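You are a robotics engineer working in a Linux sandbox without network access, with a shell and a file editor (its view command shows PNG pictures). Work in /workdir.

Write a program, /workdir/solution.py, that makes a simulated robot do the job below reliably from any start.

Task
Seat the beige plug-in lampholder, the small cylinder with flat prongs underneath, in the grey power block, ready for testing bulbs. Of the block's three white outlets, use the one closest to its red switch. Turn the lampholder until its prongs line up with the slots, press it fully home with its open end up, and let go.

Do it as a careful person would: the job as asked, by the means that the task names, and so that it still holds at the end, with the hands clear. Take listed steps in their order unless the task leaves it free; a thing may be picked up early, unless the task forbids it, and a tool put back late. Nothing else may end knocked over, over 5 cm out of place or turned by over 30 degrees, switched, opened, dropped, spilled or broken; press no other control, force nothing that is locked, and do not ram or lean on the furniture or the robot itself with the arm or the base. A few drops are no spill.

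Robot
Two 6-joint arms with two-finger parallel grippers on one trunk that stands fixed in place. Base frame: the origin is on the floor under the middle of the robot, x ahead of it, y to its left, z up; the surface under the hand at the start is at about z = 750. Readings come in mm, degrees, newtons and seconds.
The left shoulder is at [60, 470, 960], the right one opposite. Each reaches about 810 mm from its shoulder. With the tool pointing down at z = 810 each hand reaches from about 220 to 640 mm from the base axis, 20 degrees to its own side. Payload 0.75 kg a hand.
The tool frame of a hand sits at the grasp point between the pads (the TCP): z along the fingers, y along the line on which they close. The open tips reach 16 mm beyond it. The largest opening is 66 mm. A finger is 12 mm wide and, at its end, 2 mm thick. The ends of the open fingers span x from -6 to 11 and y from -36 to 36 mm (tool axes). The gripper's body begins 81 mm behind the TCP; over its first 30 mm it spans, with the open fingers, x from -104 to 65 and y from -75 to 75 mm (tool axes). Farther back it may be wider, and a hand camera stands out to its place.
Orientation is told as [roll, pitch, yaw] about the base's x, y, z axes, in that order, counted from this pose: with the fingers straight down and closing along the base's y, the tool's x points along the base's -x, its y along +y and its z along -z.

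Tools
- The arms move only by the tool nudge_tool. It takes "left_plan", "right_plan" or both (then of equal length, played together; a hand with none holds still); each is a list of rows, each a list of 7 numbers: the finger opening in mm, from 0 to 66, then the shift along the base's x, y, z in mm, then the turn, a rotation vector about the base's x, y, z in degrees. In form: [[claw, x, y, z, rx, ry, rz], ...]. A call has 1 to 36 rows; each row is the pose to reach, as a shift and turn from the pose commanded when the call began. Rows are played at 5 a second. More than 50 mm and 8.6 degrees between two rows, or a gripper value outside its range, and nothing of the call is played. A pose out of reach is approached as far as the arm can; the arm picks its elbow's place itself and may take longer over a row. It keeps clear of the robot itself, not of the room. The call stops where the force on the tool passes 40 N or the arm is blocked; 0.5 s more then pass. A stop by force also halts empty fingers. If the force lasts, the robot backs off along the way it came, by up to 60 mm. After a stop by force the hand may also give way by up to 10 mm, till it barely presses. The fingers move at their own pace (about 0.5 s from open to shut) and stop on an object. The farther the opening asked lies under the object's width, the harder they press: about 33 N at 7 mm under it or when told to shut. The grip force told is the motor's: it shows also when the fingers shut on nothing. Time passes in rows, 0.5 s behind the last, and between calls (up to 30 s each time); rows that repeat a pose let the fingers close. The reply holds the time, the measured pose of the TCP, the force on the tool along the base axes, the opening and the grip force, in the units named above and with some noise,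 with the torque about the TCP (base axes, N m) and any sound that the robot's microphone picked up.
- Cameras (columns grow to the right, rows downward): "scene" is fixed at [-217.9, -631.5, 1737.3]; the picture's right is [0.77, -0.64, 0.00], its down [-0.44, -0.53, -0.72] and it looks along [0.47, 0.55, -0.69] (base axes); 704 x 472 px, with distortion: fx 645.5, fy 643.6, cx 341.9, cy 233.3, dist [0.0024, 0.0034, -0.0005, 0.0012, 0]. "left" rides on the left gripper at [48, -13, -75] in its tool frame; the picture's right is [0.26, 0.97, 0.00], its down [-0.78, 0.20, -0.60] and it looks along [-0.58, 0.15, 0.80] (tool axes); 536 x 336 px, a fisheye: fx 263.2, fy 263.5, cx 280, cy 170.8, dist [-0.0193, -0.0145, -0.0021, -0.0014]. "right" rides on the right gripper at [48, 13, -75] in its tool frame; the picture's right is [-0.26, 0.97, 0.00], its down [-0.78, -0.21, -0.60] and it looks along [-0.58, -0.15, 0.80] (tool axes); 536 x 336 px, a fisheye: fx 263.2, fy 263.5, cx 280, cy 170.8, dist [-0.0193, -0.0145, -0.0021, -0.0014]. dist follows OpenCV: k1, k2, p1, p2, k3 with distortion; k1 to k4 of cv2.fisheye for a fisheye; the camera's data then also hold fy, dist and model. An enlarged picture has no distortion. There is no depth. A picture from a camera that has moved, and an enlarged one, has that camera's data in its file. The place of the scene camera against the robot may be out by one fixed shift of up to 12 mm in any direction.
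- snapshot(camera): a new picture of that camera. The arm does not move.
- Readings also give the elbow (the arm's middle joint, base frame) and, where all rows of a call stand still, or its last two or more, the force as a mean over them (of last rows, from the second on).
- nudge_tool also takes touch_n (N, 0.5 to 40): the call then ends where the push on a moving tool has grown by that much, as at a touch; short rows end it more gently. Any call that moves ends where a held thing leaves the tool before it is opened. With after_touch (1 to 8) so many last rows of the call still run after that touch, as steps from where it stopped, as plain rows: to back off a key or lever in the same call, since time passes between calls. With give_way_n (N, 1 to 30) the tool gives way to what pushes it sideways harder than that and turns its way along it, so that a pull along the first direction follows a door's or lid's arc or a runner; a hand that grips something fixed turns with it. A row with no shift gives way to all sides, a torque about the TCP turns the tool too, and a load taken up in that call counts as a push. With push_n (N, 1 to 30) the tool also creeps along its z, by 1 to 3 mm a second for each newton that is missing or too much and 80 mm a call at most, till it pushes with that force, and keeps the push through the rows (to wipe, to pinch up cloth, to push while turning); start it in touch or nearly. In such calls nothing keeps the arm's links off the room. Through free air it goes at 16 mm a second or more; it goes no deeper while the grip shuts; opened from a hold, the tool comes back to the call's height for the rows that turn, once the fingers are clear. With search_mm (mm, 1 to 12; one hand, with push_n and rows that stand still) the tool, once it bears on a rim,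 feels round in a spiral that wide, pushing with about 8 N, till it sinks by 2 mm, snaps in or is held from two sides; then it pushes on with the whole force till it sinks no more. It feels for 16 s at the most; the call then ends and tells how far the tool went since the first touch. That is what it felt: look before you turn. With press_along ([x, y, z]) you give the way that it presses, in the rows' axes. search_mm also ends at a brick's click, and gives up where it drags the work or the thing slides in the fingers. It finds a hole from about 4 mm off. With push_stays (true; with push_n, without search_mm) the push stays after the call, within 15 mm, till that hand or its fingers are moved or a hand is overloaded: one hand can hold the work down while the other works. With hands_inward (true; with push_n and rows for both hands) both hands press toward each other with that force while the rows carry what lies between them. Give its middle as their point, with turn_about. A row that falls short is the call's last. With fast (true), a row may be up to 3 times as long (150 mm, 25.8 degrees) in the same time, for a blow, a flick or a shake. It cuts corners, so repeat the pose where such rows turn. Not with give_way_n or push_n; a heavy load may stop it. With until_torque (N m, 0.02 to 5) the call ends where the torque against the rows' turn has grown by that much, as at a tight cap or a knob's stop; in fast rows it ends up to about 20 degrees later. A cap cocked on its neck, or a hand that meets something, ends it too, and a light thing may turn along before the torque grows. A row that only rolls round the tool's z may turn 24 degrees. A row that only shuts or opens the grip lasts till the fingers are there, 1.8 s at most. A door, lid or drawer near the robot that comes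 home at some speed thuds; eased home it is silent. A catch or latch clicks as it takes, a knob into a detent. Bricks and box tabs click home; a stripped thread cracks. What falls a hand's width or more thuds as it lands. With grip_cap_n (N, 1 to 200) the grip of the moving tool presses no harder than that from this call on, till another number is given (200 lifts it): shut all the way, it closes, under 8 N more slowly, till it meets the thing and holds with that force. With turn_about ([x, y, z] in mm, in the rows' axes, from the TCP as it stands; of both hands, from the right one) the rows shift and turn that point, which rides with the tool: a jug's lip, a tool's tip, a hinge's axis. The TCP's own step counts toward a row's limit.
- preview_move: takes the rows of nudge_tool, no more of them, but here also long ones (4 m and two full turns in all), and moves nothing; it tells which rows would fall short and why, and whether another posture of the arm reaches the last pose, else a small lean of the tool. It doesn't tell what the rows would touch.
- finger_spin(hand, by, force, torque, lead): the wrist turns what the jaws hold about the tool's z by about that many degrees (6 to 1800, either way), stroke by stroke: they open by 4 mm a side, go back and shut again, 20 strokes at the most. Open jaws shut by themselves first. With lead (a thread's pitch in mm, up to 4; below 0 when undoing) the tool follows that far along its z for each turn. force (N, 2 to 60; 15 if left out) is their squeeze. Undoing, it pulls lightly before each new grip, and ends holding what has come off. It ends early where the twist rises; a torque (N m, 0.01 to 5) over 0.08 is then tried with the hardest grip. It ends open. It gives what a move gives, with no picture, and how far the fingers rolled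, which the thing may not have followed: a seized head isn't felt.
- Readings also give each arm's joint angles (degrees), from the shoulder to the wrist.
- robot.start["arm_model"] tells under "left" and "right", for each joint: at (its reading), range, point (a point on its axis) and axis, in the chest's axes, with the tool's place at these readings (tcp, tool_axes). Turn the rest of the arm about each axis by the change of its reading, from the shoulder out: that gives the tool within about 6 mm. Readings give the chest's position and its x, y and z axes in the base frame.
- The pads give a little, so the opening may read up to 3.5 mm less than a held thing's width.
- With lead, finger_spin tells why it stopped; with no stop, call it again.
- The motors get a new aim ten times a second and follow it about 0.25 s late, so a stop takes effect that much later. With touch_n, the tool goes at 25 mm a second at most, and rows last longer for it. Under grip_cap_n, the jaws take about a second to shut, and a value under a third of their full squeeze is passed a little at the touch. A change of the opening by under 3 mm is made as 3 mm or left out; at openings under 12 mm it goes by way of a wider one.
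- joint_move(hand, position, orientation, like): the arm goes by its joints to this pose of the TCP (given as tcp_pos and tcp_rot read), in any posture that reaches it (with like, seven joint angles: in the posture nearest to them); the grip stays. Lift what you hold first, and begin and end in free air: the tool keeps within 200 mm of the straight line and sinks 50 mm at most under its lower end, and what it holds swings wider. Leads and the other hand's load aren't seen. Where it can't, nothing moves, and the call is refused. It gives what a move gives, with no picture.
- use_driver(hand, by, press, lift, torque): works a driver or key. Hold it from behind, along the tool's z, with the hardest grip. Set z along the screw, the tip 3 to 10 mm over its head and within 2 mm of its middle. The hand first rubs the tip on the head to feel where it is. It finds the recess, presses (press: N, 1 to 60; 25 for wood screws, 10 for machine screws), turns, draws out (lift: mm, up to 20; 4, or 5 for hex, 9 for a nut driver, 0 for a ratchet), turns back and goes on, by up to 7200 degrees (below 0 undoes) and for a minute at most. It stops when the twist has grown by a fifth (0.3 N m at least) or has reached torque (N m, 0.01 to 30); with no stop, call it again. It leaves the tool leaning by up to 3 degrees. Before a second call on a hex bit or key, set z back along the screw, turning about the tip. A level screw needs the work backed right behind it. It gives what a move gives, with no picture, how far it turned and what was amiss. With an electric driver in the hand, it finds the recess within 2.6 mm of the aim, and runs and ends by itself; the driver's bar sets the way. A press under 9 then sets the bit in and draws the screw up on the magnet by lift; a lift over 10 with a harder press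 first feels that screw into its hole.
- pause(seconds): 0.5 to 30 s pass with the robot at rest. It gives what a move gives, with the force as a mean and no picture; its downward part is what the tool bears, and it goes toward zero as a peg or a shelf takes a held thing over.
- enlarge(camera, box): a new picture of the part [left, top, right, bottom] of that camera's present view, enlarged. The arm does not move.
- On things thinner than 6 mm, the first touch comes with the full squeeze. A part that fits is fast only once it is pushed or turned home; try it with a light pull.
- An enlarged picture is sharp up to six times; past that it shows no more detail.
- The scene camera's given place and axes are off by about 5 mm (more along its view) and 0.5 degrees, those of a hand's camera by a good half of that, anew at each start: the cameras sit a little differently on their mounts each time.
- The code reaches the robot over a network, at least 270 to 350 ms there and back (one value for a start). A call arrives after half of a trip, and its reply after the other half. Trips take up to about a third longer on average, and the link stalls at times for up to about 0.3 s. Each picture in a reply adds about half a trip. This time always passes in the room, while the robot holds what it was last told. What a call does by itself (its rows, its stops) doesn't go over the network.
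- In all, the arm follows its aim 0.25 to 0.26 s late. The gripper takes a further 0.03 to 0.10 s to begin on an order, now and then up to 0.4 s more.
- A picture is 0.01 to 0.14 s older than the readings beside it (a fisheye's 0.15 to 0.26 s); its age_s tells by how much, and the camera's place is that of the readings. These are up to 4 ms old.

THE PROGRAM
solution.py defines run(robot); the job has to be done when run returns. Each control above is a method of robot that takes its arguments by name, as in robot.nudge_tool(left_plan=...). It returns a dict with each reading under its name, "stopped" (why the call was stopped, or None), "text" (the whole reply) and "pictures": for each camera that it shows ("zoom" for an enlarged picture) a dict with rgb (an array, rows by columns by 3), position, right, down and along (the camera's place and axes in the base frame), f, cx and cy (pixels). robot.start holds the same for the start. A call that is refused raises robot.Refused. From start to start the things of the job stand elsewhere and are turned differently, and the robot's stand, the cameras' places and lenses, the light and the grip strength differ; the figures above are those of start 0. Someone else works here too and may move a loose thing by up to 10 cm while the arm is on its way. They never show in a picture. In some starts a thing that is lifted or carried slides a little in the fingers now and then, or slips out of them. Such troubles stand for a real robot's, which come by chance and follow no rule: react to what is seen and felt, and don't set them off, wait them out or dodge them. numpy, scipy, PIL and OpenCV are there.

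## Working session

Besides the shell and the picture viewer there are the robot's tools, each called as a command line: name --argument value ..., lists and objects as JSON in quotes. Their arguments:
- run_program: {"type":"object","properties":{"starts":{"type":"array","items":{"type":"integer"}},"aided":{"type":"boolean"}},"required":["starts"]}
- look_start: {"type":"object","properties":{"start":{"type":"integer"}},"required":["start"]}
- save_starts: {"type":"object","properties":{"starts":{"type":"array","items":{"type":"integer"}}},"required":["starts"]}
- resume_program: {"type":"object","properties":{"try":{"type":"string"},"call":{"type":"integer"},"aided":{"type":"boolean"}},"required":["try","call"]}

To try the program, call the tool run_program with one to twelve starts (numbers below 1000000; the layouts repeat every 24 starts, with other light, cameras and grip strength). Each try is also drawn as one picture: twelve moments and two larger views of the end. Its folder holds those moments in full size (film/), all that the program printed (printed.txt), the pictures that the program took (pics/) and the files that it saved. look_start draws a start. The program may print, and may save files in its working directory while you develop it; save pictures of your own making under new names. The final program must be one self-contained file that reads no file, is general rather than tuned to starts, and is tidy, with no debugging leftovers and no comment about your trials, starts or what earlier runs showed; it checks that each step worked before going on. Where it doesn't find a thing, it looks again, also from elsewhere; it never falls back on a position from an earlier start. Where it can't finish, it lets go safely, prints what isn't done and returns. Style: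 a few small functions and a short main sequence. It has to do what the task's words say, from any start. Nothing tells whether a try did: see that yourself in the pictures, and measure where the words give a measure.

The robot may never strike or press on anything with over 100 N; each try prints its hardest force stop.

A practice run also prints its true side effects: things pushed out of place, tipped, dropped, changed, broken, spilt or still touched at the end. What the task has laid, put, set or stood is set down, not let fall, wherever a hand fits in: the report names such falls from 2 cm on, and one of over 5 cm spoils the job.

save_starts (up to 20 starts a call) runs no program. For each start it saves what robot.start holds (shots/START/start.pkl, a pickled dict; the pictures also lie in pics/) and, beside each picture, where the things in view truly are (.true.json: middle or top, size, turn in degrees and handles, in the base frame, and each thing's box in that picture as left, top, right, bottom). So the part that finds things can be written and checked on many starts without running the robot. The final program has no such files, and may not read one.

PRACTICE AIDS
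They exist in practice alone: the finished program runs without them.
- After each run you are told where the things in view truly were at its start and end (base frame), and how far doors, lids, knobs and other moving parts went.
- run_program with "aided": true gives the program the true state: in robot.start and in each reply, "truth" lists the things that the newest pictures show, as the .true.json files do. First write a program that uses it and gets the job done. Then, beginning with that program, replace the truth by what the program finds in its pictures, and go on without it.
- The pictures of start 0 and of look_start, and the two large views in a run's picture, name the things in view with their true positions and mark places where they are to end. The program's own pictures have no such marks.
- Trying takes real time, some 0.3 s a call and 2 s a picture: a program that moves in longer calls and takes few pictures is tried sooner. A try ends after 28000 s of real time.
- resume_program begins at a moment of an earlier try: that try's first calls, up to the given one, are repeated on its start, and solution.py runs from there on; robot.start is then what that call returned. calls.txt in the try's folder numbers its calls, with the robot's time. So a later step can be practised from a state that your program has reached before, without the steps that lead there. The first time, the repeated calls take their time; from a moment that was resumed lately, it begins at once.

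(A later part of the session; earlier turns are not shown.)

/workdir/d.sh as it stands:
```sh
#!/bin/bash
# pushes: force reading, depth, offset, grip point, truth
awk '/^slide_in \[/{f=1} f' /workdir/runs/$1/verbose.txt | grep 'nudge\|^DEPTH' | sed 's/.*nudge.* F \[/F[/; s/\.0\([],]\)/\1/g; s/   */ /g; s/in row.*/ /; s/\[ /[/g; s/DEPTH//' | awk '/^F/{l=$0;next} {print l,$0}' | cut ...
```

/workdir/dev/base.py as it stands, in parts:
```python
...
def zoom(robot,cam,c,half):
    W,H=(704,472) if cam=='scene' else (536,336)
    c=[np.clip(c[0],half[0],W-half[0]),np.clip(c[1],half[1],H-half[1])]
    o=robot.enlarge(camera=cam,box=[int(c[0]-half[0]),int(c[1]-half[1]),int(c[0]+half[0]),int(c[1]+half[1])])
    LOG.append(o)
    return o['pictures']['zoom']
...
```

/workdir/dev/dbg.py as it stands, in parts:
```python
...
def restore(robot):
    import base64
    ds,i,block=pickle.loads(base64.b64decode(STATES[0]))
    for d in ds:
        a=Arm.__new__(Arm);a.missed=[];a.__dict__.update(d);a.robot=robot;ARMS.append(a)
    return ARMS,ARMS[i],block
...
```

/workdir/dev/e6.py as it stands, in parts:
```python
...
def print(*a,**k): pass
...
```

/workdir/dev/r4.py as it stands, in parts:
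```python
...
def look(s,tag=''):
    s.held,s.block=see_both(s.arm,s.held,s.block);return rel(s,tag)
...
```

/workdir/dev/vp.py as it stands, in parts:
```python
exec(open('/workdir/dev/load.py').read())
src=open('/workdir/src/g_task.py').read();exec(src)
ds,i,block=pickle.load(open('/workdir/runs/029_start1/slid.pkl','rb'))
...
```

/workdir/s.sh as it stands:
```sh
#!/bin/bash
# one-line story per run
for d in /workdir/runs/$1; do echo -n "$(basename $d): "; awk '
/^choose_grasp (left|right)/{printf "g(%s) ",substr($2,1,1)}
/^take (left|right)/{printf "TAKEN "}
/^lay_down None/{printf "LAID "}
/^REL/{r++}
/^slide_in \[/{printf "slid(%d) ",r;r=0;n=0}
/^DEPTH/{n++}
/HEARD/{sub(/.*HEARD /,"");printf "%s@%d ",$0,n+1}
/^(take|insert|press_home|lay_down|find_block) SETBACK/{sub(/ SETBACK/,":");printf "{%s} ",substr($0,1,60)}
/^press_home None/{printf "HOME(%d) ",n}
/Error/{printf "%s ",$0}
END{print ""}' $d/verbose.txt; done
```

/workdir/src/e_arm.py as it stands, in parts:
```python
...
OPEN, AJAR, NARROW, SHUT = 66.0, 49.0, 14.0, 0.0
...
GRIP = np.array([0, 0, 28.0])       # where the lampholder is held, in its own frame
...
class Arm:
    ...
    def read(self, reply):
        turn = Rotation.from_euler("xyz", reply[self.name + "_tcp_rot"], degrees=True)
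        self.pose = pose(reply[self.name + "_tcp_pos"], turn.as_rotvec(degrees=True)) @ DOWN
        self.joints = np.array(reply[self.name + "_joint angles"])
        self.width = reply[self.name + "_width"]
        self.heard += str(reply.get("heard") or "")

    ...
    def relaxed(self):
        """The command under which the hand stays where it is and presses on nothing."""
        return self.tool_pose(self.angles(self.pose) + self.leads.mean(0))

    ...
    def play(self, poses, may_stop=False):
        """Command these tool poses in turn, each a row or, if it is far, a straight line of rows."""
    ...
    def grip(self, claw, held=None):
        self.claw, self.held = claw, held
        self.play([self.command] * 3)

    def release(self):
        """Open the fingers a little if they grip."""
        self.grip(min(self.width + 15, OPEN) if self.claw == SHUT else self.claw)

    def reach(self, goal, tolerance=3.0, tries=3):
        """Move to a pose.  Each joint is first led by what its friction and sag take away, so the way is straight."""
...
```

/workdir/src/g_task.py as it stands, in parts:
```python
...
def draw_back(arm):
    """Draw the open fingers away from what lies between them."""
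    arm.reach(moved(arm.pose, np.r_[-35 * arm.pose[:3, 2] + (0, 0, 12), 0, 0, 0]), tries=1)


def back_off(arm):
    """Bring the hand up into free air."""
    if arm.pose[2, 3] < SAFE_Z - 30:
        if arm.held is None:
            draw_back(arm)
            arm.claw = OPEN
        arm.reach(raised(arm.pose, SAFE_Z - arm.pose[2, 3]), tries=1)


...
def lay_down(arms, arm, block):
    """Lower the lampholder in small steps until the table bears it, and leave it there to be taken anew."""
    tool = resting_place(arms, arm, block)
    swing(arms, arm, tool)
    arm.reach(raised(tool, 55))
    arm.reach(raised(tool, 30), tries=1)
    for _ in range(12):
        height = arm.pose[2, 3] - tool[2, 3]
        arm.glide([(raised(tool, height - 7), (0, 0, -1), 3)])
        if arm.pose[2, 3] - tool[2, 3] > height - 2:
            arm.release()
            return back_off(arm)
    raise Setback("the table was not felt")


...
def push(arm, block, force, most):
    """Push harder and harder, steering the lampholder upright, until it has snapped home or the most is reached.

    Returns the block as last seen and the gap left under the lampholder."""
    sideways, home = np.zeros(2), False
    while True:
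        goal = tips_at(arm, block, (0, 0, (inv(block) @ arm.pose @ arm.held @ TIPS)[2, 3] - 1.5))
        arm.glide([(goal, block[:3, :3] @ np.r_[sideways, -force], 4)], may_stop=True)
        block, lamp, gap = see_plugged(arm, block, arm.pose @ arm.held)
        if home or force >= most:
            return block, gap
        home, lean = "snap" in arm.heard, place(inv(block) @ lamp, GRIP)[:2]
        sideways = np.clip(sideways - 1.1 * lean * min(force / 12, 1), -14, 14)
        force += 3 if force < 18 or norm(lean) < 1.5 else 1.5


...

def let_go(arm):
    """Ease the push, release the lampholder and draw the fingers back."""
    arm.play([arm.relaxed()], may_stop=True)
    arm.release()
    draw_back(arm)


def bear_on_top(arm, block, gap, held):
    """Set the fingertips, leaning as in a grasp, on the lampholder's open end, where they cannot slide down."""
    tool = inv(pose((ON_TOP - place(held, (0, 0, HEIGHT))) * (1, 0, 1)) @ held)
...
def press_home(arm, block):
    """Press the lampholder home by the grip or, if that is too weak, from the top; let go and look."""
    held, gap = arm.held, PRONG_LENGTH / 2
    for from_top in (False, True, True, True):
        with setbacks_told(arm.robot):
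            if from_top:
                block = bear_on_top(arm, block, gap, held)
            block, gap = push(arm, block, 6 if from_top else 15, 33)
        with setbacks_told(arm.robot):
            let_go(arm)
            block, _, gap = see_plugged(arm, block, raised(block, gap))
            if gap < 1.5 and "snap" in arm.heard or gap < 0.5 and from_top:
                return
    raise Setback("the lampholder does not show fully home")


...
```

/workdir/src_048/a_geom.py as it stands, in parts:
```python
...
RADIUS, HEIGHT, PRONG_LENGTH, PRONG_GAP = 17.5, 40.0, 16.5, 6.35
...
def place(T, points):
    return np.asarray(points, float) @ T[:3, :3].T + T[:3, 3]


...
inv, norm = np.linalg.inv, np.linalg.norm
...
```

resume_program --try "048_start20" --call 63 --aided true

```text
start 20: the program ran to its end; ended at 436 s after 194 calls; force stops 0; side effects: none; picture: runs/049_start20/film.png
truly, at the start (base frame, mm): plug-in lampholder middle [385.0, -8.0, 778.0], turned -60.0 degrees; right bench outlet middle [540.0, 5.0, 781.0], turned -90.0 degrees; reset button middle [530.0, -34.0, 792.0], slid to -0.0 (shut 0.0, open 3.0); test button middle [550.0, -34.0, 792.0], slid to -0.0 (shut 0.0, open 3.0); power block switch middle [540.0, -92.0, 794.0], turned to -12.0 degrees (shut -12.0, open 12.0); dimmer knob middle [540.0, -163.0, 797.0], turned to 135.0 degrees (shut -135.0, open 135.0); battery cap middle [625.0, 123.0, 759.0], turned 99.0 degrees; pliers middle [483.0, -199.0, 758.0], turned 88.0 degrees; voltage pen button middle [638.0, 36.0, 770.0], slid to -0.0 (shut 0.0, open 2.0); voltage pen middle [635.0, 50.0, 759.0], turned 99.0 degrees; outlet tester middle [628.0, 209.0, 763.0], turned -107.0 degrees; insulating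 tape middle [550.0, -272.0, 759.0], turned -90.0 degrees
truly, at the end (base frame, mm): plug-in lampholder middle [540.0, 5.0, 803.0], turned 85.0 degrees; right bench outlet middle [540.0, 5.0, 781.0], turned -90.0 degrees; reset button middle [530.0, -34.0, 792.0], slid to -0.0 (shut 0.0, open 3.0); test button middle [550.0, -34.0, 792.0], slid to -0.0 (shut 0.0, open 3.0); power block switch middle [540.0, -92.0, 794.0], turned to -12.0 degrees (shut -12.0, open 12.0); voltage pen button middle [638.0, 36.0, 770.0], slid to -0.0 (shut 0.0, open 2.0); voltage pen middle [635.0, 50.0, 759.0], turned 99.0 degrees; battery cap middle [625.0, 123.0, 759.0], turned 99.0 degrees; dimmer knob middle [540.0, -163.0, 797.0], turned to 135.0 degrees (shut -135.0, open 135.0); outlet tester middle [628.0, 209.0, 763.0], turned -107.0 degrees; pliers middle [483.0, -199.0, 758.0], turned 88.0 degrees; cross screwdriver middle [645.0, -175.0, 765.0], turned -84.0 degrees; chrome cover plate middle [750.0, -30.0, 760.0], turned -90.0 degrees; insulating tape middle [550.0, -272.0, 759.0], turned -90.0 degrees; sponge middle [650.0, -470.0, 816.0]; parts dish middle [890.0, 95.0, 771.0], turned -90.0 degrees
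truly, parts that move: reset button slides from 0 (shut) to 3 (open) mm: -0 at the start, -0 to -0 on the way, -0 at the end; test button slides from 0 (shut) to 3 (open) mm: -0 at the start, -0 to -0 on the way, -0 at the end; power block switch turns from -12 (shut) to 12 (open) degrees: -12 at the start, -12 to -12 on the way, -12 at the end; dimmer knob turns from -135 (shut) to 135 (open) degrees: 135 at the start, 135 to 135 on the way, 135 at the end; voltage pen button slides from 0 (shut) to 2 (open) mm: -0 at the start, -0 to -0 on the way, -0 at the end
Setback: the fingers closed on nothing
Setback: the fingers closed on nothing
Setback: the fingers closed on nothing
Setback: the lampholder does not show where it should be
The lampholder is plugged in.
```

```bash
cd /workdir; ./s.sh '049*'; grep '^choose_grasp\|^take\|^find_lamp' runs/049_start20/verbose.txt | sed 's/   */ /g' | cut -c1-130; grep '^see_resting' runs/049_start20/verbose.txt | sed 's/.*truth//' | uniq; awk '/^take (left|right)/{f=1} /^lay_down/{print;exit} f' runs/049_start20/verbose.txt | sed 's/step.*->/->/; s/   */ /g; s/q \[.*\] F/F/' | cut -c1-150; grep -B12 'take SETBACK the lampholder does not' runs/049_start20/verbose.txt |  sed 's/step.*->/->/; s/   */ /g; s/q \[.*\] F/F/' | cut -c1-150
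```

```text
049_start20: g(r) g(r) {take: the fingers closed on nothing} g(r) {take: the fingers closed on nothing} g(r) {take: the fingers closed on nothing} g(l) {take: the lampholder does not show where it should be} LAID g(l) TAKEN slid(3) snap@10 HOME(12) 
find_lampholder [[204. -84. 748.4] z[72. 70. 5.] yaw134] True
choose_grasp right [[231.8 -83.8 781.8] z[-56. 58. -60.] yaw-136] True take 7.62 seat -22.00
choose_grasp right [[217.8 -81. 781.7] z[-62. 52. -59.] yaw-130] True take 1.30 seat -22.00
take SETBACK the fingers closed on nothing
find_lampholder [[204.2 -84. 748.9] z[72. 70. 5.] yaw134] True
choose_grasp right [[229.6 -81.3 785.6] z[-46. 47. -75.] yaw44] True take 3.74 seat -22.00
take SETBACK the fingers closed on nothing
find_lampholder [[204.5 -84. 749.2] z[72. 70. 5.] yaw135] True
choose_grasp right [[226.3 -77.6 789. ] z[-31. 32. -90.] yaw-136] True take 2.07 seat -22.00
take SETBACK the fingers closed on nothing
find_lampholder [[204.4 -83.9 749.3] z[72. 70. 5.] yaw134] True
choose_grasp left [[225.1 -65. 771.4] z[-49. -21. -84.] yaw134] True take 1.94 seat -7.86
take SETBACK the lampholder does not show where it should be
find_lampholder [[458.7 -12.7 763.2] z[-99. 12. -4.] yaw-98] True
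choose_grasp left [[430.9 -9.5 771.5] z[ 60. -4. -80.] yaw-97] True take 10.71 seat 10.86
take left
 ([195.0, -65.0, 768.0], 135.0, 90)
 ([430.0, 2.0, 768.0], -97.0, 90)
lay_down None
see_resting [[188.5 -84. 780. ] z[67. 74. 1.] yaw-42] 0.47 49.89 truth ([195.0, -65.0, 768.0], 135.0, 90)
see_resting [[188.6 -84. 780.3] z[67. 75. -1.] yaw138] 0.50 24.70 truth ([195.0, -65.0, 768.0], 135.0, 90)
 102 nudge l 278.5 -> [225.3, -57.2, 829.3] [15.7, 29.2, 56.0] F [13.4, -22.5, -5.8] w 65.9 
 103 nudge l 280.1 -> [226.1, -59.6, 833.7] [15.2, 29.4, 55.8] F [6.2, -11.7, -5.1] w 65.9 
see_resting [[188.6 -80.4 777.4] z[68. 73. 8.] yaw137] 0.41 13.11 truth ([195.0, -65.0, 768.0], 135.0, 90)
 105 nudge l 283.3 -> [215.4, -61.8, 805.8] [14.2, 24.9, 54.7] F [-11.9, 21.4, 2.1] w 49.0 
see_resting [[188.5 -80.2 778.2] z[66. 75. -0.] yaw139] 0.77 9.81 truth ([195.0, -65.0, 768.0], 135.0, 90)
 107 nudge l 286.0 -> [208.7, -57.6, 780.9] [15.1, 29.4, 56.1] F [2.6, -5.4, 4.9] w 49.0 
see_resting [[191.3 -78.7 777.2] z[65. 76. -1.] yaw140] 0.59 20.87 truth ([195.0, -65.0, 768.0], 135.0, 90)
 109 nudge l 288.9 -> [208.9, -56.3, 778.0] [15.3, 29.6, 56.6] F [3.9, -6.4, 2.9] w 34.3 
 110 nudge l 291.2 -> [210.9, -53.6, 829.7] [15.4, 29.1, 56.6] F [-0.7, 1.2, -9.7] w 34.2 
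see_held SETBACK the lampholder does not show where it should be
take SETBACK the lampholder does not show where it should be
```

```bash
cd /workdir; awk '/take SETBACK the lampholder does not/{f=1} /^lay_down/{print;exit} f' runs/049_start20/verbose.txt | sed 's/step.*->/->/; s/   */ /g; s/q \[.*\] F/F/' | cut -c1-150; ls runs/049_start20/pics | tr '\n' ' ' | cut -c1-1500; grep -n '^11[0-2]\|^ *11[0-2] ' runs/049_start20/calls.txt | cut -c1-150
```

```text
take SETBACK the lampholder does not show where it should be
 112 nudge l 294.7 -> [209.1, -55.1, 915.1] [15.5, 29.3, 56.6] F [-0.5, 2.5, -8.7] w 34.2 
 113 joint l 296.3 -> [242.1, -44.4, 902.7] [-7.0, 21.9, 12.8] F [6.5, -13.9, -2.3] w 34.2 
 114 joint l 297.8 -> [280.3, -34.2, 898.7] [-12.3, 4.9, -24.6] F [-1.6, 1.7, -7.8] w 34.2 
 115 joint l 299.4 -> [318.1, -25.8, 901.5] [-3.0, -6.4, -62.8] F [-5.0, 6.5, -6.3] w 34.2 
 116 joint l 301.0 -> [357.7, -17.0, 908.3] [11.2, -2.9, -102.2] F [2.1, -3.7, -2.6] w 34.2 
 117 joint l 302.6 -> [395.1, -7.8, 921.0] [15.2, 13.3, -139.0] F [-10.2, 18.7, -1.5] w 34.2 
 118 joint l 304.2 -> [431.6, -1.7, 908.9] [-1.2, 28.5, 179.1] F [2.6, -5.9, 5.6] w 34.2 
 119 nudge l 306.6 -> [432.4, -2.1, 825.0] [-0.6, 28.9, 179.2] F [3.3, -5.3, 5.0] w 34.2 
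 120 nudge l 308.4 -> [433.1, -0.8, 800.7] [-0.6, 29.5, 178.8] F [2.5, -4.7, 5.1] w 34.2 
 121 nudge l 310.1 -> [432.7, -0.6, 790.7] [-1.2, 29.1, 178.5] F [-11.0, 19.7, 3.8] w 34.2 
 122 nudge l 311.8 -> [433.3, -2.1, 782.5] [-0.6, 29.2, 178.9] F [-6.3, 10.5, 4.0] w 34.2 
 123 nudge l 313.6 -> [434.3, -2.8, 781.9] [-0.7, 29.9, 178.8] F [-5.0, 4.2, 10.7] w 34.2 
 124 nudge l 315.5 -> [431.8, -0.2, 770.9] [-1.5, 29.0, 178.4] F [-2.0, 0.7, 4.9] w 49.1 
 125 nudge l 317.8 -> [414.8, -2.8, 810.9] [-1.7, 28.7, 178.5] F [11.5, -20.6, -6.7] w 49.1 
 126 nudge l 320.6 -> [414.7, -5.7, 916.5] [-1.2, 28.6, 179.0] F [-0.6, 2.4, -9.0] w 65.9 
lay_down None
082_right.json 082_right.png 085_right.json 085_right.png 086_zoom.json 086_zoom.png 090_zoom.json 090_zoom.png 091_zoom.json 091_zoom.png 093_zoom.json 093_zoom.png 100_zoom.json 100_zoom.png 101_zoom.json 101_zoom.png 103_zoom.json 103_zoom.png 107_zoom.json 107_zoom.png 112_zoom.json 112_zoom.png 123_right.json 123_right.png 125_right.json 125_right.png 126_zoom.json 126_zoom.png 131_zoom.json 131_zoom.png 132_zoom.json 132_zoom.png 135_zoom.json 135_zoom.png 140_zoom.json 140_zoom.png 144_zoom.json 144_zoom.png 155_right.json 155_right.png 157_right.json 157_right.png 158_zoom.json 158_zoom.png 164_zoom.json 164_zoom.png 165_zoom.json 165_zoom.png 170_zoom.json 170_zoom.png 174_zoom.json 174_zoom.png 179_zoom.json 179_zoom.png 189_right.json 189_right.png 191_right.json 191_right.png 192_zoom.json 192_zoom.png 197_zoom.json 197_zoom.png 198_zoom.json 198_zoom.png 201_zoom.json 201_zoom.png 203_zoom.json 203_zoom.png 205_zoom.json 205_zoom.png 209_zoom.json 209_zoom.png 229_right.json 229_right.png 231_right.json 231_right.png 232_zoom.json 232_zoom.png 237_zoom.json 237_zoom.png 238_zoom.json 238_zoom.png 241_zoom.json 241_zoom.png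 243_zoom.json 243_zoom.png 245_zoom.json 245_zoom.png 248_zoom.json 248_zoom.png 250_left.json 250_left.png 259_zoom.json 259_zoom.png 260_left.json 260_left.png 262_zoom.json 262_zoom.png 265_zoom.json 265_zoom.png 267_zoom.json 267_zoom.png 269_zoom.json 269_zoom.png 271_zoom.json 271_zoom.png 274_zoom.json 274_zoom.png 276_zoom.json 276_zoom
110:110 179.4 s nudge_tool
111:111 180.5 s nudge_tool
112:112 181.8 s nudge_tool
```

View /workdir/runs/049_start20/pics/179_zoom.png

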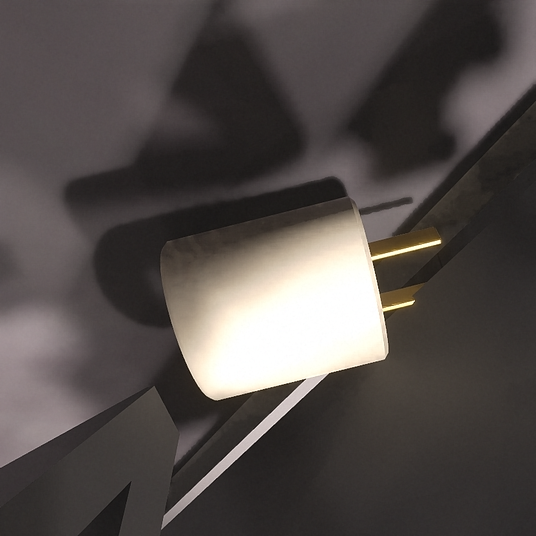

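```bash
cd /workdir; sed -n 168,182p runs/049_start20/calls.txt
```

```text
168 283.3 s nudge_tool
169 283.7 s enlarge
170 286.0 s nudge_tool
171 286.4 s enlarge
172 288.9 s nudge_tool
173 291.2 s nudge_tool
174 291.5 s enlarge
175 294.7 s nudge_tool
176 296.3 s joint_move
177 297.8 s joint_move
178 299.4 s joint_move
179 301.0 s joint_move
180 302.6 s joint_move
181 304.2 s joint_move
182 306.6 s nudge_tool
```

```bash
cd /workdir; python3 - <<'EOF'
import json,glob
for f in sorted(glob.glob('runs/049_start20/pics/2[5-9]*zoom.json')):
    j=json.load(open(f)); print(f[-14:], j.get('position'), j.get('time'))
EOF
```

```text
/259_zoom.json [423.6, 32.0, 876.2] None
/262_zoom.json [438.3, 25.4, 861.5] None
/265_zoom.json [445.2, 39.1, 862.6] None
/267_zoom.json [444.2, 33.5, 856.2] None
/269_zoom.json [448.9, 33.2, 847.3] None
/271_zoom.json [442.6, 33.1, 835.4] None
/274_zoom.json [441.0, 34.5, 831.9] None
/276_zoom.json [440.9, 34.4, 831.6] None
/278_zoom.json [441.7, 34.1, 830.9] None
/280_zoom.json [441.9, 34.0, 829.8] None
/282_zoom.json [441.7, 34.3, 829.4] None
/284_zoom.json [442.3, 34.0, 829.0] None
/286_zoom.json [442.8, 34.4, 828.2] None
/288_zoom.json [441.5, 35.0, 826.9] None
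/291_zoom.json [441.5, 35.4, 824.5] None
/293_zoom.json [441.8, 35.0, 823.5] None
/297_zoom.json [415.9, 45.8, 859.3] None
```

```bash
cd /workdir; python3 - <<'EOF'
import json,glob
for f in sorted(glob.glob('runs/049_start20/pics/2[0-4]*zoom.json')):
    j=json.load(open(f)); print(f[-14:], j.get('position'),end='; ')
EOF
```

```text
/201_zoom.json [248.1, -85.1, 917.8]; /203_zoom.json [232.2, -91.9, 889.4]; /205_zoom.json [230.4, -81.2, 862.4]; /209_zoom.json [232.9, -79.1, 913.7]; /232_zoom.json [301.1, -75.8, 1088.6]; /237_zoom.json [370.1, 5.0, 945.0]; /238_zoom.json [370.0, 5.1, 944.6]; /241_zoom.json [386.1, 11.6, 916.6]; /243_zoom.json [401.3, 14.2, 884.7]; /245_zoom.json [405.6, 14.5, 864.4]; /248_zoom.json [406.2, 12.9, 921.4]; 
```

View /workdir/runs/049_start20/pics/209_zoom.png

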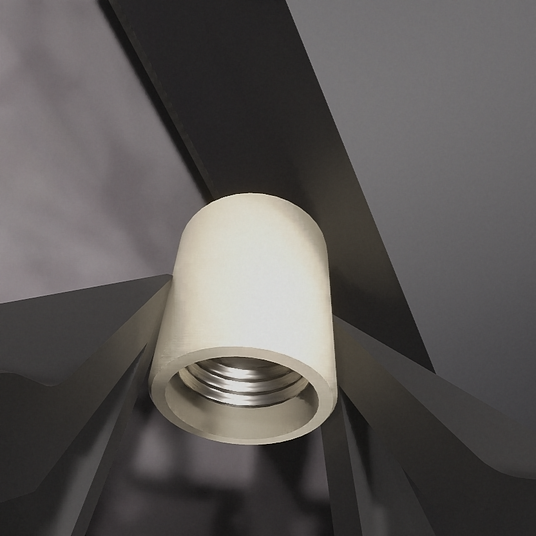

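```bash
cd /workdir; python3 - <<'EOF'
def sub(f,a,b):
    s=open(f).read(); assert s.count(a)==1,(f,a,s.count(a)); open(f,'w').write(s.replace(a,b))
g='src/g_task.py'
sub(g,'''            arm.release()
            return back_off(arm)
''','''            return let_go(arm)
''')
sub(g,'''def let_go(arm):
    """Ease the push, release the lampholder and draw the fingers back."""
    arm.play([arm.relaxed()], may_stop=True)
    arm.release()
    draw_back(arm)


''','')
sub(g,'''def back_off(arm):
''','''def let_go(arm):
    """Ease the push, open the fingers a little if they grip, and draw them back."""
    arm.play([arm.relaxed()], may_stop=True)
    arm.grip(min(arm.width + 15, OPEN) if arm.claw == SHUT else arm.claw)
    draw_back(arm)


def back_off(arm):
''')
sub('src/e_arm.py','''    def release(self):
        """Open the fingers a little if they grip."""
        self.grip(min(self.width + 15, OPEN) if self.claw == SHUT else self.claw)

''','')
EOF
./mk.sh /dev/null
```

```text
(no output)
```

run_program --starts '[101,102,105,106,107,109]' --aided true

```text
start 101: the program ran to its end; ended at 119 s after 74 calls; force stops 0; side effects: none; picture: runs/050_start101/film.png
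truly, at the start (base frame, mm): plug-in lampholder middle [308.0, 123.0, 778.0], turned 27.0 degrees; right bench outlet middle [490.0, -45.0, 781.0], turned -90.0 degrees; reset button middle [480.0, -84.0, 792.0], slid to -0.0 (shut 0.0, open 3.0); power block switch middle [490.0, -142.0, 794.0], turned to -12.0 degrees (shut -12.0, open 12.0); test button middle [500.0, -84.0, 792.0], slid to -0.0 (shut 0.0, open 3.0); dimmer knob middle [490.0, -213.0, 797.0], turned to 135.0 degrees (shut -135.0, open 135.0); pliers middle [433.0, -249.0, 758.0], turned 88.0 degrees; insulating tape middle [500.0, -322.0, 759.0], turned -90.0 degrees; outlet tester middle [578.0, 159.0, 763.0], turned -107.0 degrees; cross screwdriver middle [595.0, -225.0, 765.0], turned -84.0 degrees; voltage pen middle [585.0, 0.0, 759.0], turned 99.0 degrees; battery cap middle [575.0, 73.0, 759.0], turned 99.0 degrees
truly, at the end (base frame, mm): plug-in lampholder middle [491.0, -46.0, 804.0], turned -92.0 degrees; right bench outlet middle [490.0, -45.0, 781.0], turned -90.0 degrees; reset button middle [480.0, -84.0, 792.0], slid to -0.0 (shut 0.0, open 3.0); test button middle [500.0, -84.0, 792.0], slid to -0.0 (shut 0.0, open 3.0); power block switch middle [490.0, -142.0, 794.0], turned to -12.0 degrees (shut -12.0, open 12.0); voltage pen button middle [588.0, -14.0, 770.0], slid to -0.0 (shut 0.0, open 2.0); voltage pen middle [585.0, 0.0, 759.0], turned 99.0 degrees; battery cap middle [575.0, 73.0, 759.0], turned 99.0 degrees; dimmer knob middle [490.0, -213.0, 797.0], turned to 135.0 degrees (shut -135.0, open 135.0); outlet tester middle [578.0, 159.0, 763.0], turned -107.0 degrees; pliers middle [433.0, -249.0, 758.0], turned 88.0 degrees; cross screwdriver middle [595.0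, -225.0, 765.0], turned -84.0 degrees; chrome cover plate middle [700.0, -80.0, 760.0], turned -90.0 degrees; insulating tape middle [500.0, -322.0, 759.0], turned -90.0 degrees; extension cord middle [442.0, 538.0, 754.0]; neutral cord tail middle [431.0, 585.0, 753.0]
truly, parts that move: reset button slides from 0 (shut) to 3 (open) mm: -0 at the start, -0 to -0 on the way, -0 at the end; power block switch turns from -12 (shut) to 12 (open) degrees: -12 at the start, -12 to -12 on the way, -12 at the end; test button slides from 0 (shut) to 3 (open) mm: -0 at the start, -0 to -0 on the way, -0 at the end; dimmer knob turns from -135 (shut) to 135 (open) degrees: 135 at the start, 135 to 135 on the way, 135 at the end; fourth lampholder turns from -2 (shut) to 2 (open) degrees: 0 at the start, 0 to 0 on the way, 0 at the end; third lampholder turns from -2 (shut) to 2 (open) degrees: 0 at the start, 0 to 0 on the way, 0 at the end; voltage pen button slides from 0 (shut) to 2 (open) mm: -0 at the start, -0 to -0 on the way, -0 at the end
The lampholder is plugged in.

start 102: the program ran to its end; ended at 172 s after 107 calls; force stops 0; side effects: none; picture: runs/050_start102/film.png
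truly, at the start (base frame, mm): plug-in lampholder middle [273.0, -58.0, 778.0], turned 160.0 degrees; right bench outlet middle [490.0, 5.0, 781.0], turned -90.0 degrees; dimmer knob middle [490.0, -163.0, 797.0], turned to 135.0 degrees (shut -135.0, open 135.0); pliers middle [433.0, -199.0, 758.0], turned 88.0 degrees; power block switch middle [490.0, -92.0, 794.0], turned to -12.0 degrees (shut -12.0, open 12.0); reset button middle [480.0, -34.0, 792.0], slid to -0.0 (shut 0.0, open 3.0); test button middle [500.0, -34.0, 792.0], slid to -0.0 (shut 0.0, open 3.0); insulating tape middle [500.0, -272.0, 759.0], turned -90.0 degrees; cross screwdriver middle [595.0, -175.0, 765.0], turned -84.0 degrees; battery cap middle [575.0, 123.0, 759.0], turned 99.0 degrees; voltage pen middle [585.0, 50.0, 759.0], turned 99.0 degrees; outlet tester middle [578.0, 209.0, 763.0], turned -107.0 degrees; sponge middle [600.0, -470.0, 816.0]; chrome cover plate middle [700.0, -30.0, 760.0], turned -90.0 degrees
truly, at the end (base frame, mm): plug-in lampholder middle [491.0, 5.0, 802.0], turned -91.0 degrees; right bench outlet middle [490.0, 5.0, 781.0], turned -90.0 degrees; reset button middle [480.0, -34.0, 792.0], slid to -0.0 (shut 0.0, open 3.0); test button middle [500.0, -34.0, 792.0], slid to -0.0 (shut 0.0, open 3.0); voltage pen button middle [588.0, 36.0, 770.0], slid to -0.0 (shut 0.0, open 2.0); battery cap middle [575.0, 123.0, 759.0], turned 99.0 degrees; voltage pen middle [585.0, 50.0, 759.0], turned 99.0 degrees; power block switch middle [490.0, -92.0, 794.0], turned to -12.0 degrees (shut -12.0, open 12.0); outlet tester middle [578.0, 209.0, 763.0], turned -107.0 degrees; dimmer knob middle [490.0, -163.0, 797.0], turned to 135.0 degrees (shut -135.0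, open 135.0); chrome cover plate middle [700.0, -30.0, 760.0], turned -90.0 degrees; pliers middle [433.0, -199.0, 758.0], turned 88.0 degrees; cross screwdriver middle [595.0, -175.0, 765.0], turned -84.0 degrees; insulating tape middle [500.0, -272.0, 759.0], turned -90.0 degrees; sponge middle [600.0, -470.0, 816.0]; parts dish middle [840.0, 95.0, 771.0], turned -90.0 degrees
truly, parts that move: dimmer knob turns from -135 (shut) to 135 (open) degrees: 135 at the start, 135 to 135 on the way, 135 at the end; power block switch turns from -12 (shut) to 12 (open) degrees: -12 at the start, -12 to -12 on the way, -12 at the end; reset button slides from 0 (shut) to 3 (open) mm: -0 at the start, -0 to -0 on the way, -0 at the end; test button slides from 0 (shut) to 3 (open) mm: -0 at the start, -0 to -0 on the way, -0 at the end; fourth lampholder turns from -2 (shut) to 2 (open) degrees: 0 at the start, 0 to 0 on the way, 0 at the end; voltage pen button slides from 0 (shut) to 2 (open) mm: -0 at the start, -0 to -0 on the way, -0 at the end
The lampholder is plugged in.

start 105: the program ran to its end; ended at 126 s after 77 calls; force stops 0; side effects: none; picture: runs/050_start105/film.png
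truly, at the start (base frame, mm): plug-in lampholder middle [332.0, 71.0, 778.0], turned -57.0 degrees; right bench outlet middle [490.0, 5.0, 781.0], turned -90.0 degrees; dimmer knob middle [490.0, -163.0, 797.0], turned to 135.0 degrees (shut -135.0, open 135.0); power block switch middle [490.0, -92.0, 794.0], turned to -12.0 degrees (shut -12.0, open 12.0); reset button middle [480.0, -34.0, 792.0], slid to -0.0 (shut 0.0, open 3.0); pliers middle [433.0, -199.0, 758.0], turned 88.0 degrees; test button middle [500.0, -34.0, 792.0], slid to -0.0 (shut 0.0, open 3.0); insulating tape middle [500.0, -272.0, 759.0], turned -90.0 degrees; cross screwdriver middle [595.0, -175.0, 765.0], turned -84.0 degrees; voltage pen button middle [588.0, 36.0, 770.0], slid to -0.0 (shut 0.0, open 2.0); voltage pen middle [585.0, 50.0, 759.0], turned 99.0 degrees; battery cap middle [575.0, 123.0, 759.0], turned 99.0 degrees; outlet tester middle [578.0, 209.0, 763.0], turned -107.0 degrees
truly, at the end (base frame, mm): plug-in lampholder middle [489.0, 5.0, 803.0], turned -90.0 degrees; right bench outlet middle [490.0, 5.0, 781.0], turned -90.0 degrees; reset button middle [480.0, -34.0, 792.0], slid to -0.0 (shut 0.0, open 3.0); test button middle [500.0, -34.0, 792.0], slid to -0.0 (shut 0.0, open 3.0); power block switch middle [490.0, -92.0, 794.0], turned to -12.0 degrees (shut -12.0, open 12.0); dimmer knob middle [490.0, -163.0, 797.0], turned to 135.0 degrees (shut -135.0, open 135.0); voltage pen button middle [588.0, 36.0, 770.0], slid to -0.0 (shut 0.0, open 2.0); voltage pen middle [585.0, 50.0, 759.0], turned 99.0 degrees; cross screwdriver middle [595.0, -175.0, 765.0], turned -84.0 degrees; pliers middle [433.0, -199.0, 758.0], turned 88.0 degrees; battery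 cap middle [575.0, 123.0, 759.0], turned 99.0 degrees; chrome cover plate middle [700.0, -30.0, 760.0], turned -90.0 degrees; insulating tape middle [500.0, -272.0, 759.0], turned -90.0 degrees; outlet tester middle [578.0, 209.0, 763.0], turned -107.0 degrees; fourth lampholder middle [529.0, 503.0, 767.0], turned to 0.0 degrees (shut -2.0, open 2.0); extension cord middle [442.0, 588.0, 754.0]
truly, parts that move: dimmer knob turns from -135 (shut) to 135 (open) degrees: 135 at the start, 135 to 135 on the way, 135 at the end; power block switch turns from -12 (shut) to 12 (open) degrees: -12 at the start, -12 to -12 on the way, -12 at the end; reset button slides from 0 (shut) to 3 (open) mm: -0 at the start, -0 to -0 on the way, -0 at the end; test button slides from 0 (shut) to 3 (open) mm: -0 at the start, -0 to -0 on the way, -0 at the end; voltage pen button slides from 0 (shut) to 2 (open) mm: -0 at the start, -0 to -0 on the way, -0 at the end; fourth lampholder turns from -2 (shut) to 2 (open) degrees: 0 at the start, 0 to 0 on the way, 0 at the end
The lampholder is plugged in.

start 106: the program ran to its end; ended at 131 s after 85 calls; force stops 0; side effects: none; picture: runs/050_start106/film.png
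truly, at the start (base frame, mm): plug-in lampholder middle [385.0, 167.0, 778.0], turned -40.0 degrees; right bench outlet middle [490.0, 5.0, 781.0], turned -90.0 degrees; reset button middle [480.0, -34.0, 792.0], slid to -0.0 (shut 0.0, open 3.0); power block switch middle [490.0, -92.0, 794.0], turned to -12.0 degrees (shut -12.0, open 12.0); test button middle [500.0, -34.0, 792.0], slid to -0.0 (shut 0.0, open 3.0); dimmer knob middle [490.0, -163.0, 797.0], turned to 135.0 degrees (shut -135.0, open 135.0); pliers middle [433.0, -199.0, 758.0], turned 88.0 degrees; outlet tester middle [578.0, 209.0, 763.0], turned -107.0 degrees; insulating tape middle [500.0, -272.0, 759.0], turned -90.0 degrees; voltage pen middle [585.0, 50.0, 759.0], turned 99.0 degrees; cross screwdriver middle [595.0, -175.0, 765.0], turned -84.0 degrees; battery cap middle [575.0, 123.0, 759.0], turned 99.0 degrees
truly, at the end (base frame, mm): plug-in lampholder middle [489.0, 6.0, 803.0], turned -90.0 degrees; right bench outlet middle [490.0, 5.0, 781.0], turned -90.0 degrees; reset button middle [480.0, -34.0, 792.0], slid to -0.0 (shut 0.0, open 3.0); test button middle [500.0, -34.0, 792.0], slid to -0.0 (shut 0.0, open 3.0); voltage pen button middle [588.0, 36.0, 770.0], slid to -0.0 (shut 0.0, open 2.0); voltage pen middle [585.0, 50.0, 759.0], turned 99.0 degrees; power block switch middle [490.0, -92.0, 794.0], turned to -12.0 degrees (shut -12.0, open 12.0); outlet tester middle [578.0, 209.0, 763.0], turned -107.0 degrees; dimmer knob middle [490.0, -163.0, 797.0], turned to 135.0 degrees (shut -135.0, open 135.0); chrome cover plate middle [700.0, -30.0, 760.0], turned -90.0 degrees; cross screwdriver middle [595.0, -175.0, 765.0], turned -84.0 degrees; pliers middle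 [433.0, -199.0, 758.0], turned 88.0 degrees; insulating tape middle [500.0, -272.0, 759.0], turned -90.0 degrees; sponge middle [600.0, -470.0, 816.0]; parts dish middle [840.0, 95.0, 771.0], turned -90.0 degrees; warm white globe bulb middle [855.0, -77.0, 802.0], turned 180.0 degrees
truly, parts that move: reset button slides from 0 (shut) to 3 (open) mm: -0 at the start, -0 to -0 on the way, -0 at the end; power block switch turns from -12 (shut) to 12 (open) degrees: -12 at the start, -12 to -12 on the way, -12 at the end; test button slides from 0 (shut) to 3 (open) mm: -0 at the start, -0 to -0 on the way, -0 at the end; dimmer knob turns from -135 (shut) to 135 (open) degrees: 135 at the start, 135 to 135 on the way, 135 at the end; fourth lampholder turns from -2 (shut) to 2 (open) degrees: 0 at the start, 0 to 0 on the way, 0 at the end; voltage pen button slides from 0 (shut) to 2 (open) mm: -0 at the start, -0 to -0 on the way, -0 at the end
The lampholder is plugged in.

start 107: the program ran to its end; ended at 138 s after 93 calls; force stops 0; side effects: none; picture: runs/050_start107/film.png
truly, at the start (base frame, mm): plug-in lampholder middle [416.0, 81.0, 778.0], turned -33.0 degrees; right bench outlet middle [540.0, 5.0, 781.0], turned -90.0 degrees; reset button middle [530.0, -34.0, 792.0], slid to -0.0 (shut 0.0, open 3.0); power block switch middle [540.0, -92.0, 794.0], turned to -12.0 degrees (shut -12.0, open 12.0); dimmer knob middle [540.0, -163.0, 797.0], turned to 135.0 degrees (shut -135.0, open 135.0); test button middle [550.0, -34.0, 792.0], slid to -0.0 (shut 0.0, open 3.0); pliers middle [483.0, -199.0, 758.0], turned 88.0 degrees; insulating tape middle [550.0, -272.0, 759.0], turned -90.0 degrees; cross screwdriver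 middle [645.0, -175.0, 765.0], turned -84.0 degrees; voltage pen middle [635.0, 50.0, 759.0], turned 99.0 degrees
truly, at the end (base frame, mm): plug-in lampholder middle [540.0, 5.0, 803.0], turned -89.0 degrees; right bench outlet middle [540.0, 5.0, 781.0], turned -90.0 degrees; reset button middle [530.0, -34.0, 792.0], slid to -0.0 (shut 0.0, open 3.0); test button middle [550.0, -34.0, 792.0], slid to -0.0 (shut 0.0, open 3.0); voltage pen middle [635.0, 50.0, 759.0], turned 99.0 degrees; battery cap middle [625.0, 123.0, 759.0], turned 99.0 degrees; power block switch middle [540.0, -92.0, 794.0], turned to -12.0 degrees (shut -12.0, open 12.0); outlet tester middle [628.0, 209.0, 763.0], turned -107.0 degrees; dimmer knob middle [540.0, -163.0, 797.0], turned to 135.0 degrees (shut -135.0, open 135.0); chrome cover plate middle [750.0, -30.0, 760.0], turned -90.0 degrees; cross screwdriver middle [645.0, -175.0, 765.0], turned -84.0 degrees; pliers middle [483.0, -199.0, 758.0], turned 88.0 degrees; insulating tape middle [550.0, -272.0, 759.0], turned -90.0 degrees; sponge middle [650.0, -470.0, 816.0]; parts dish middle [890.0, 95.0, 771.0], turned -90.0 degrees; warm white globe bulb middle [905.0, -77.0, 802.0], turned 180.0 degrees
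truly, parts that move: reset button slides from 0 (shut) to 3 (open) mm: -0 at the start, -0 to -0 on the way, -0 at the end; power block switch turns from -12 (shut) to 12 (open) degrees: -12 at the start, -12 to -12 on the way, -12 at the end; dimmer knob turns from -135 (shut) to 135 (open) degrees: 135 at the start, 135 to 135 on the way, 135 at the end; test button slides from 0 (shut) to 3 (open) mm: -0 at the start, -0 to -0 on the way, -0 at the end; voltage pen button slides from 0 (shut) to 2 (open) mm: -0 at the start, -0 to -0 on the way, -0 at the end; fourth lampholder turns from -2 (shut) to 2 (open) degrees: 0 at the start, 0 to 0 on the way, 0 at the end
The lampholder is plugged in.

start 109: the program ran to its end; ended at 117 s after 75 calls; force stops 1, the hardest at 40 N; side effects: none; picture: runs/050_start109/film.png
truly, at the start (base frame, mm): plug-in lampholder middle [419.0, -23.0, 778.0], turned 28.0 degrees; right bench outlet middle [490.0, -95.0, 781.0], turned -90.0 degrees; dimmer knob middle [490.0, -263.0, 797.0], turned to 135.0 degrees (shut -135.0, open 135.0); power block switch middle [490.0, -192.0, 794.0], turned to -12.0 degrees (shut -12.0, open 12.0); reset button middle [480.0, -134.0, 792.0], slid to -0.0 (shut 0.0, open 3.0); pliers middle [433.0, -299.0, 758.0], turned 88.0 degrees; test button middle [500.0, -134.0, 792.0], slid to -0.0 (shut 0.0, open 3.0); outlet tester middle [578.0, 109.0, 763.0], turned -107.0 degrees; battery cap middle [575.0, 23.0, 759.0], turned 99.0 degrees; voltage pen middle [585.0, -50.0, 759.0], turned 99.0 degrees; voltage pen button middle [588.0, -64.0, 770.0], slid to -0.0 (shut 0.0, open 2.0); insulating tape middle [500.0, -372.0, 759.0], turned -90.0 degrees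; cross screwdriver middle [595.0, -275.0, 765.0], turned -84.0 degrees; fourth lampholder middle [529.0, 403.0, 767.0], turned to 0.0 degrees (shut -2.0, open 2.0)
truly, at the end (base frame, mm): plug-in lampholder middle [490.0, -95.0, 803.0], turned 90.0 degrees; right bench outlet middle [490.0, -95.0, 781.0], turned -90.0 degrees; reset button middle [480.0, -134.0, 792.0], slid to -0.0 (shut 0.0, open 3.0); test button middle [500.0, -134.0, 792.0], slid to -0.0 (shut 0.0, open 3.0); power block switch middle [490.0, -192.0, 794.0], turned to -12.0 degrees (shut -12.0, open 12.0); dimmer knob middle [490.0, -263.0, 797.0], turned to 135.0 degrees (shut -135.0, open 135.0); voltage pen button middle [588.0, -64.0, 770.0], slid to -0.0 (shut 0.0, open 2.0); voltage pen middle [585.0, -50.0, 759.0], turned 99.0 degrees; cross screwdriver middle [595.0, -275.0, 765.0], turned -84.0 degrees; pliers middle [433.0, -299.0, 758.0], turned 88.0 degrees; battery cap middle [575.0, 23.0, 759.0], turned 99.0 degrees; chrome cover plate middle [700.0, -130.0, 760.0], turned -90.0 degrees; insulating tape middle [500.0, -372.0, 759.0], turned -90.0 degrees; outlet tester middle [578.0, 109.0, 763.0], turned -107.0 degrees; fourth lampholder middle [529.0, 403.0, 767.0], turned to 0.0 degrees (shut -2.0, open 2.0); extension cord middle [442.0, 488.0, 754.0]
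truly, parts that move: dimmer knob turns from -135 (shut) to 135 (open) degrees: 135 at the start, 135 to 135 on the way, 135 at the end; power block switch turns from -12 (shut) to 12 (open) degrees: -12 at the start, -12 to -12 on the way, -12 at the end; reset button slides from 0 (shut) to 3 (open) mm: -0 at the start, -0 to -0 on the way, -0 at the end; test button slides from 0 (shut) to 3 (open) mm: -0 at the start, -0 to -0 on the way, -0 at the end; voltage pen button slides from 0 (shut) to 2 (open) mm: -0 at the start, -0 to -0 on the way, -0 at the end; fourth lampholder turns from -2 (shut) to 2 (open) degrees: 0 at the start, 0 to 0 on the way, 0 at the end; third lampholder turns from -2 (shut) to 2 (open) degrees: 0 at the start, 0 to 0 on the way, 0 at the end
The lampholder is plugged in.
```

```bash
cd /workdir; ./s.sh '050*'; ./d.sh 050_start101; echo; ./d.sh 050_start102 | tail -5;  python3 - <<'EOF'
import pickle
L=pickle.load(open('runs/050_start101/log.pkl','rb'))
m=[e for e in L if e[0]=='move'][-3][4]
print([t for t in m.get('truth',[]) if 'plug-in' in t['name']])
EOF
```

```text
050_start101: g(l) g(r) TAKEN slid(3) snap@8 HOME(10) 
050_start102: g(r) g(r) TAKEN LAID g(l) TAKEN slid(3) snap@8 HOME(10) 
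050_start105: g(l) g(r) TAKEN slid(3) snap@12 HOME(13) 
050_start106: g(l) g(l) TAKEN slid(3) snap@11 HOME(13) 
050_start107: g(l) g(l) TAKEN slid(3) snap@13 HOME(15) 
050_start109: g(r) g(r) TAKEN slid(3) snap@11 HOME(13) 
F[11.6, 24.5, 4.4] w 34.4   9.7 off [0.6 0.5] grip [-3.3 -1.4 1.6] ([491, -45, 809], -91, 2)
F[-9.2, -17.4, 10.5] w 34.4   9.7 off [1.2 -0. ] grip [-3.7 -1.6 1.4] ([491, -46, 809], -91, 3)
F[10.8, 22.4, 12] w 34.4   10.2 off [0.9 0.1] grip [-3.7 -1.7 1.6] ([491, -46, 808], -91, 3)
F[12.2, 20, 15.3] w 34.4   10.5 off [0.7 0.1] grip [-3.5 -1.7 1.5] ([491, -46, 808], -91, 3)
F[1.3, 11.6, 19.2] w 34.3   10.9 off [1.9 -0.3] grip [-3.6 -1.5 1.3] ([492, -46, 807], -92, 4)
F[1.2, -4.8, 23.2] w 34.3   11.0 off [1.9 -0.5] grip [-3.7 -1.5 1.5] ([492, -46, 807], -92, 4)
F[15.6, 14, 22.5] w 34.3   13.4 off [-3. 1.9] grip [-3.4 -1.6 0.5] ([489, -44, 806], -91, 3)
F[-12.8, -7.9, 23.7] w 34.3 HEARD snap  14.8 off [0.2 -0.1] grip [-4.1 -1.7 0.8] ([491, -46, 804], -92, 3)
F[1.6, 19.7, 28.6] w 34.3   15.0 off [0.7 -0.3] grip [-3.9 -1.7 0.4] ([491, -46, 804], -92, 4)
F[14.2, 26.5, -7.4] w 49.2   15.2 off [1. -0.7] grip [-2.2 0.6 43.5] ([491, -46, 804], -92, 3)

F[-8.9, 7.4, 25.3] w 33.9   11.2 off [0.4 -0.7] grip [-6.9 4.2 9.9] ([491, 3, 807], -91, 3)
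F[4.8, -4.5, 22.3] w 33.9   12.8 off [0.2 -0.3] grip [-7.1 4.1 9.3] ([491, 4, 805], -91, 3)
F[-2.9, -1.1, 27.2] w 33.9 HEARD snap  15.3 off [0.4 -0.2] grip [-7.6 4.4 9.9] ([491, 5, 803], -91, 1)
F[0.5, -3.7, 32.3] w 34.0   15.8 off [0.6 0.5] grip [-8.2 4.4 9.4] ([491, 5, 802], -91, 0)
F[16.1, -10.8, -10] w 49.0   16.1 off [0.9 0.2] grip [-1.9 4.3 50.4] ([491, 5, 802], -91, 0)
[{'name': 'plug-in lampholder', 'centre': [491.0, -46.0, 804.0], 'size': [35.0, 35.0, 57.0], 'yaw': -92.0, 'tilt': 3, 'foot_top_z': [774.0, 833.0]}]
```

```bash
cd /workdir; for d in runs/04[2-9]* runs/050*; do if grep -q '^press_home None' $d/verbose.txt; then echo "$(basename $d) $(grep '^DEPTH' $d/verbose.txt | tail -3 | sed 's/DEPTH //; s/grip.*(\[[0-9.]*, [-0-9.]*, / z/; s/\.0\], [-0-9.]*,/ t/; s/)//; s/off//; s/  */ /g' | tr '\n' '|')"; fi; done
```

```text
042_start12 16.0 [-1.2 1. ] z803 t 1|16.1 [-0.9 0.7] z803 t 1|16.1 [-1.5 0.4] z803 t 0|
042_start20 15.3 [-1.8 -1.2] z803 t 1|15.6 [-1.2 -0.6] z803 t 1|16.4 [-0.6 0.2] z803 t 1|
042_start28 15.5 [-3.2 0.4] z804 t 3|16.1 [-1. -0.2] z803 t 1|15.9 [-1.6 0.1] z803 t 1|
042_start7 14.6 [-0.7 -1.4] z804 t 1|15.4 [-0.6 -0.7] z803 t 1|16.3 [-0.5 -0.5] z803 t 1|
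043_start22 15.2 [-0.8 1.5] z803 t 1|15.4 [-0.4 0.8] z803 t 1|16.5 [ 1.3 -0.7] z803 t 0|
043_start46 15.9 [-0.8 1.3] z803 t 1|16.1 [-1. 0.8] z803 t 1|16.2 [-2.1 1.2] z803 t 0|
043_start50 15.6 [-0.2 -0.8] z803 t 2|16.1 [0.3 0.5] z802 t 0|16.4 [0.4 0.8] z802 t 0|
043_start52 15.9 [-2.1 1.2] z803 t 2|16.2 [-1.4 0.9] z803 t 1|17.1 [-1. 0.9] z803 t 1|
043_start62 15.4 [-0.3 -0.3] z804 t 2|15.6 [-0.3 -0.8] z803 t 2|16.0 [ 0.2 -0.2] z803 t 2|
043_start64 17.2 [-1.8 -1.1] z803 t 1|17.5 [-1. -0.6] z803 t 0|16.7 [-0.1 -0.1] z803 t 0|
044_start20 16.0 [-1. 0.8] z803 t 1|16.2 [-0.7 0.9] z803 t 1|16.7 [-0.6 0.5] z803 t 1|
044_start7 15.5 [-2.5 1.9] z803 t 2|15.7 [-1.6 1.1] z803 t 1|15.8 [-1.2 -0.1] z803 t 1|
045_start20 16.2 [-0.5 -2.2] z803 t 2|16.3 [-0.7 -1.4] z803 t 1|15.8 [-0.7 -0.7] z803 t 1|
046_start22 15.6 [-0.7 1.3] z804 t 2|16.2 [-0.5 0.9] z803 t 2|16.4 [0.1 0.2] z803 t 1|
047_start64 16.1 [-1. -0.5] z803 t 2|16.2 [-0.9 -0.5] z803 t 2|16.4 [-0.4 -0.3] z803 t 1|
048_start20 16.0 [-1.4 -1.3] z803 t 2|16.2 [-0.8 -0.7] z803 t 1|16.6 [-0.5 -0.4] z803 t 1|
048_start3 15.4 [-1.3 0.2] z803 t 0|16.6 [-0.8 0.4] z803 t 0|16.8 [-0.6 0.4] z803 t 0|
048_start46 15.8 [-0.9 0.9] z803 t 1|16.1 [-0.8 0.7] z803 t 1|16.6 [-1.3 0.6] z803 t 1|
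049_start20 15.9 [-0.9 0.8] z803 t 1|16.0 [-0.5 0.5] z803 t 0|15.9 [-1.3 0.5] z803 t 0|
050_start101 14.8 [ 0.2 -0.1] z804 t 3|15.0 [ 0.7 -0.3] z804 t 4|15.2 [ 1. -0.7] z804 t 3|
050_start102 15.3 [ 0.4 -0.2] z803 t 1|15.8 [0.6 0.5] z802 t 0|16.1 [0.9 0.2] z802 t 0|
050_start105 13.4 [-1.1 -1.1] z805 t 0|15.7 [-0.9 -0.6] z803 t 1|16.4 [-0.4 -0. ] z803 t 0|
050_start106 15.6 [-1.3 2.3] z803 t 4|15.6 [-1.3 1.9] z803 t 3|16.5 [-1.2 0.9] z803 t 2|
050_start107 15.2 [-0.6 0.8] z803 t 1|15.4 [-0.5 1.4] z803 t 0|16.3 [ 0.9 -0.4] z803 t 0|
050_start109 15.9 [-1. -1.1] z803 t 0|15.9 [-0.8 -1.2] z802 t 0|16.0 [-0.7 -0.7] z803 t 0|
```

```bash
cd /workdir; python3 - <<'EOF'
def sub(f,a,b):
    s=open(f).read(); assert s.count(a)==1,(f,a,s.count(a)); open(f,'w').write(s.replace(a,b))
g='src/g_task.py'
sub(g,'''        home, lean = "snap" in arm.heard, place(inv(block) @ lamp, GRIP)[:2]
''','''        home = "snap" in arm.heard and gap < 1.2 and force > 20     # then one more push settles it
        lean = place(inv(block) @ lamp, GRIP)[:2]
''')
sub(g,'''    """Press the lampholder home by the grip or, if that is too weak, from the top; let go and look."""
    held, gap = arm.held, PRONG_LENGTH / 2
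    for from_top in (False, True, True, True):
''','''    """Press the lampholder home by the grip, let go and look; while a gap shows, press from the top."""
    held, gap = arm.held, PRONG_LENGTH / 2
    for from_top, allowed in ((False, 0.9), (True, 0.9), (True, 1.2), (True, 1.5)):
''')
sub(g,'''            if gap < 1.5 and "snap" in arm.heard or gap < 0.5 and from_top:
''','''            if gap < allowed and (from_top or "snap" in arm.heard):
''')
EOF
cat > dev/e_push.py <<'EOF'


def run(robot):
    arms, arm, block = restore(robot)
    block, gap = push(arm, block, 3, 12)
    try:
        press_home(arm, block)
        print('home')
    except Setback as e:
        print('Not done', e)
    for a in arms:
        if a.held is not None: let_go(a)
        back_off(a)
EOF
./mk.sh dev/e_push.py runs/050_start101/slid.pkl; grep CHECKPOINT runs/050*/verbose.txt
```

```text
runs/050_start101/verbose.txt:CHECKPOINT slid 50
runs/050_start102/verbose.txt:CHECKPOINT slid 83
runs/050_start105/verbose.txt:CHECKPOINT slid 47
runs/050_start106/verbose.txt:CHECKPOINT slid 55
runs/050_start107/verbose.txt:CHECKPOINT slid 59
runs/050_start109/verbose.txt:CHECKPOINT slid 45
```

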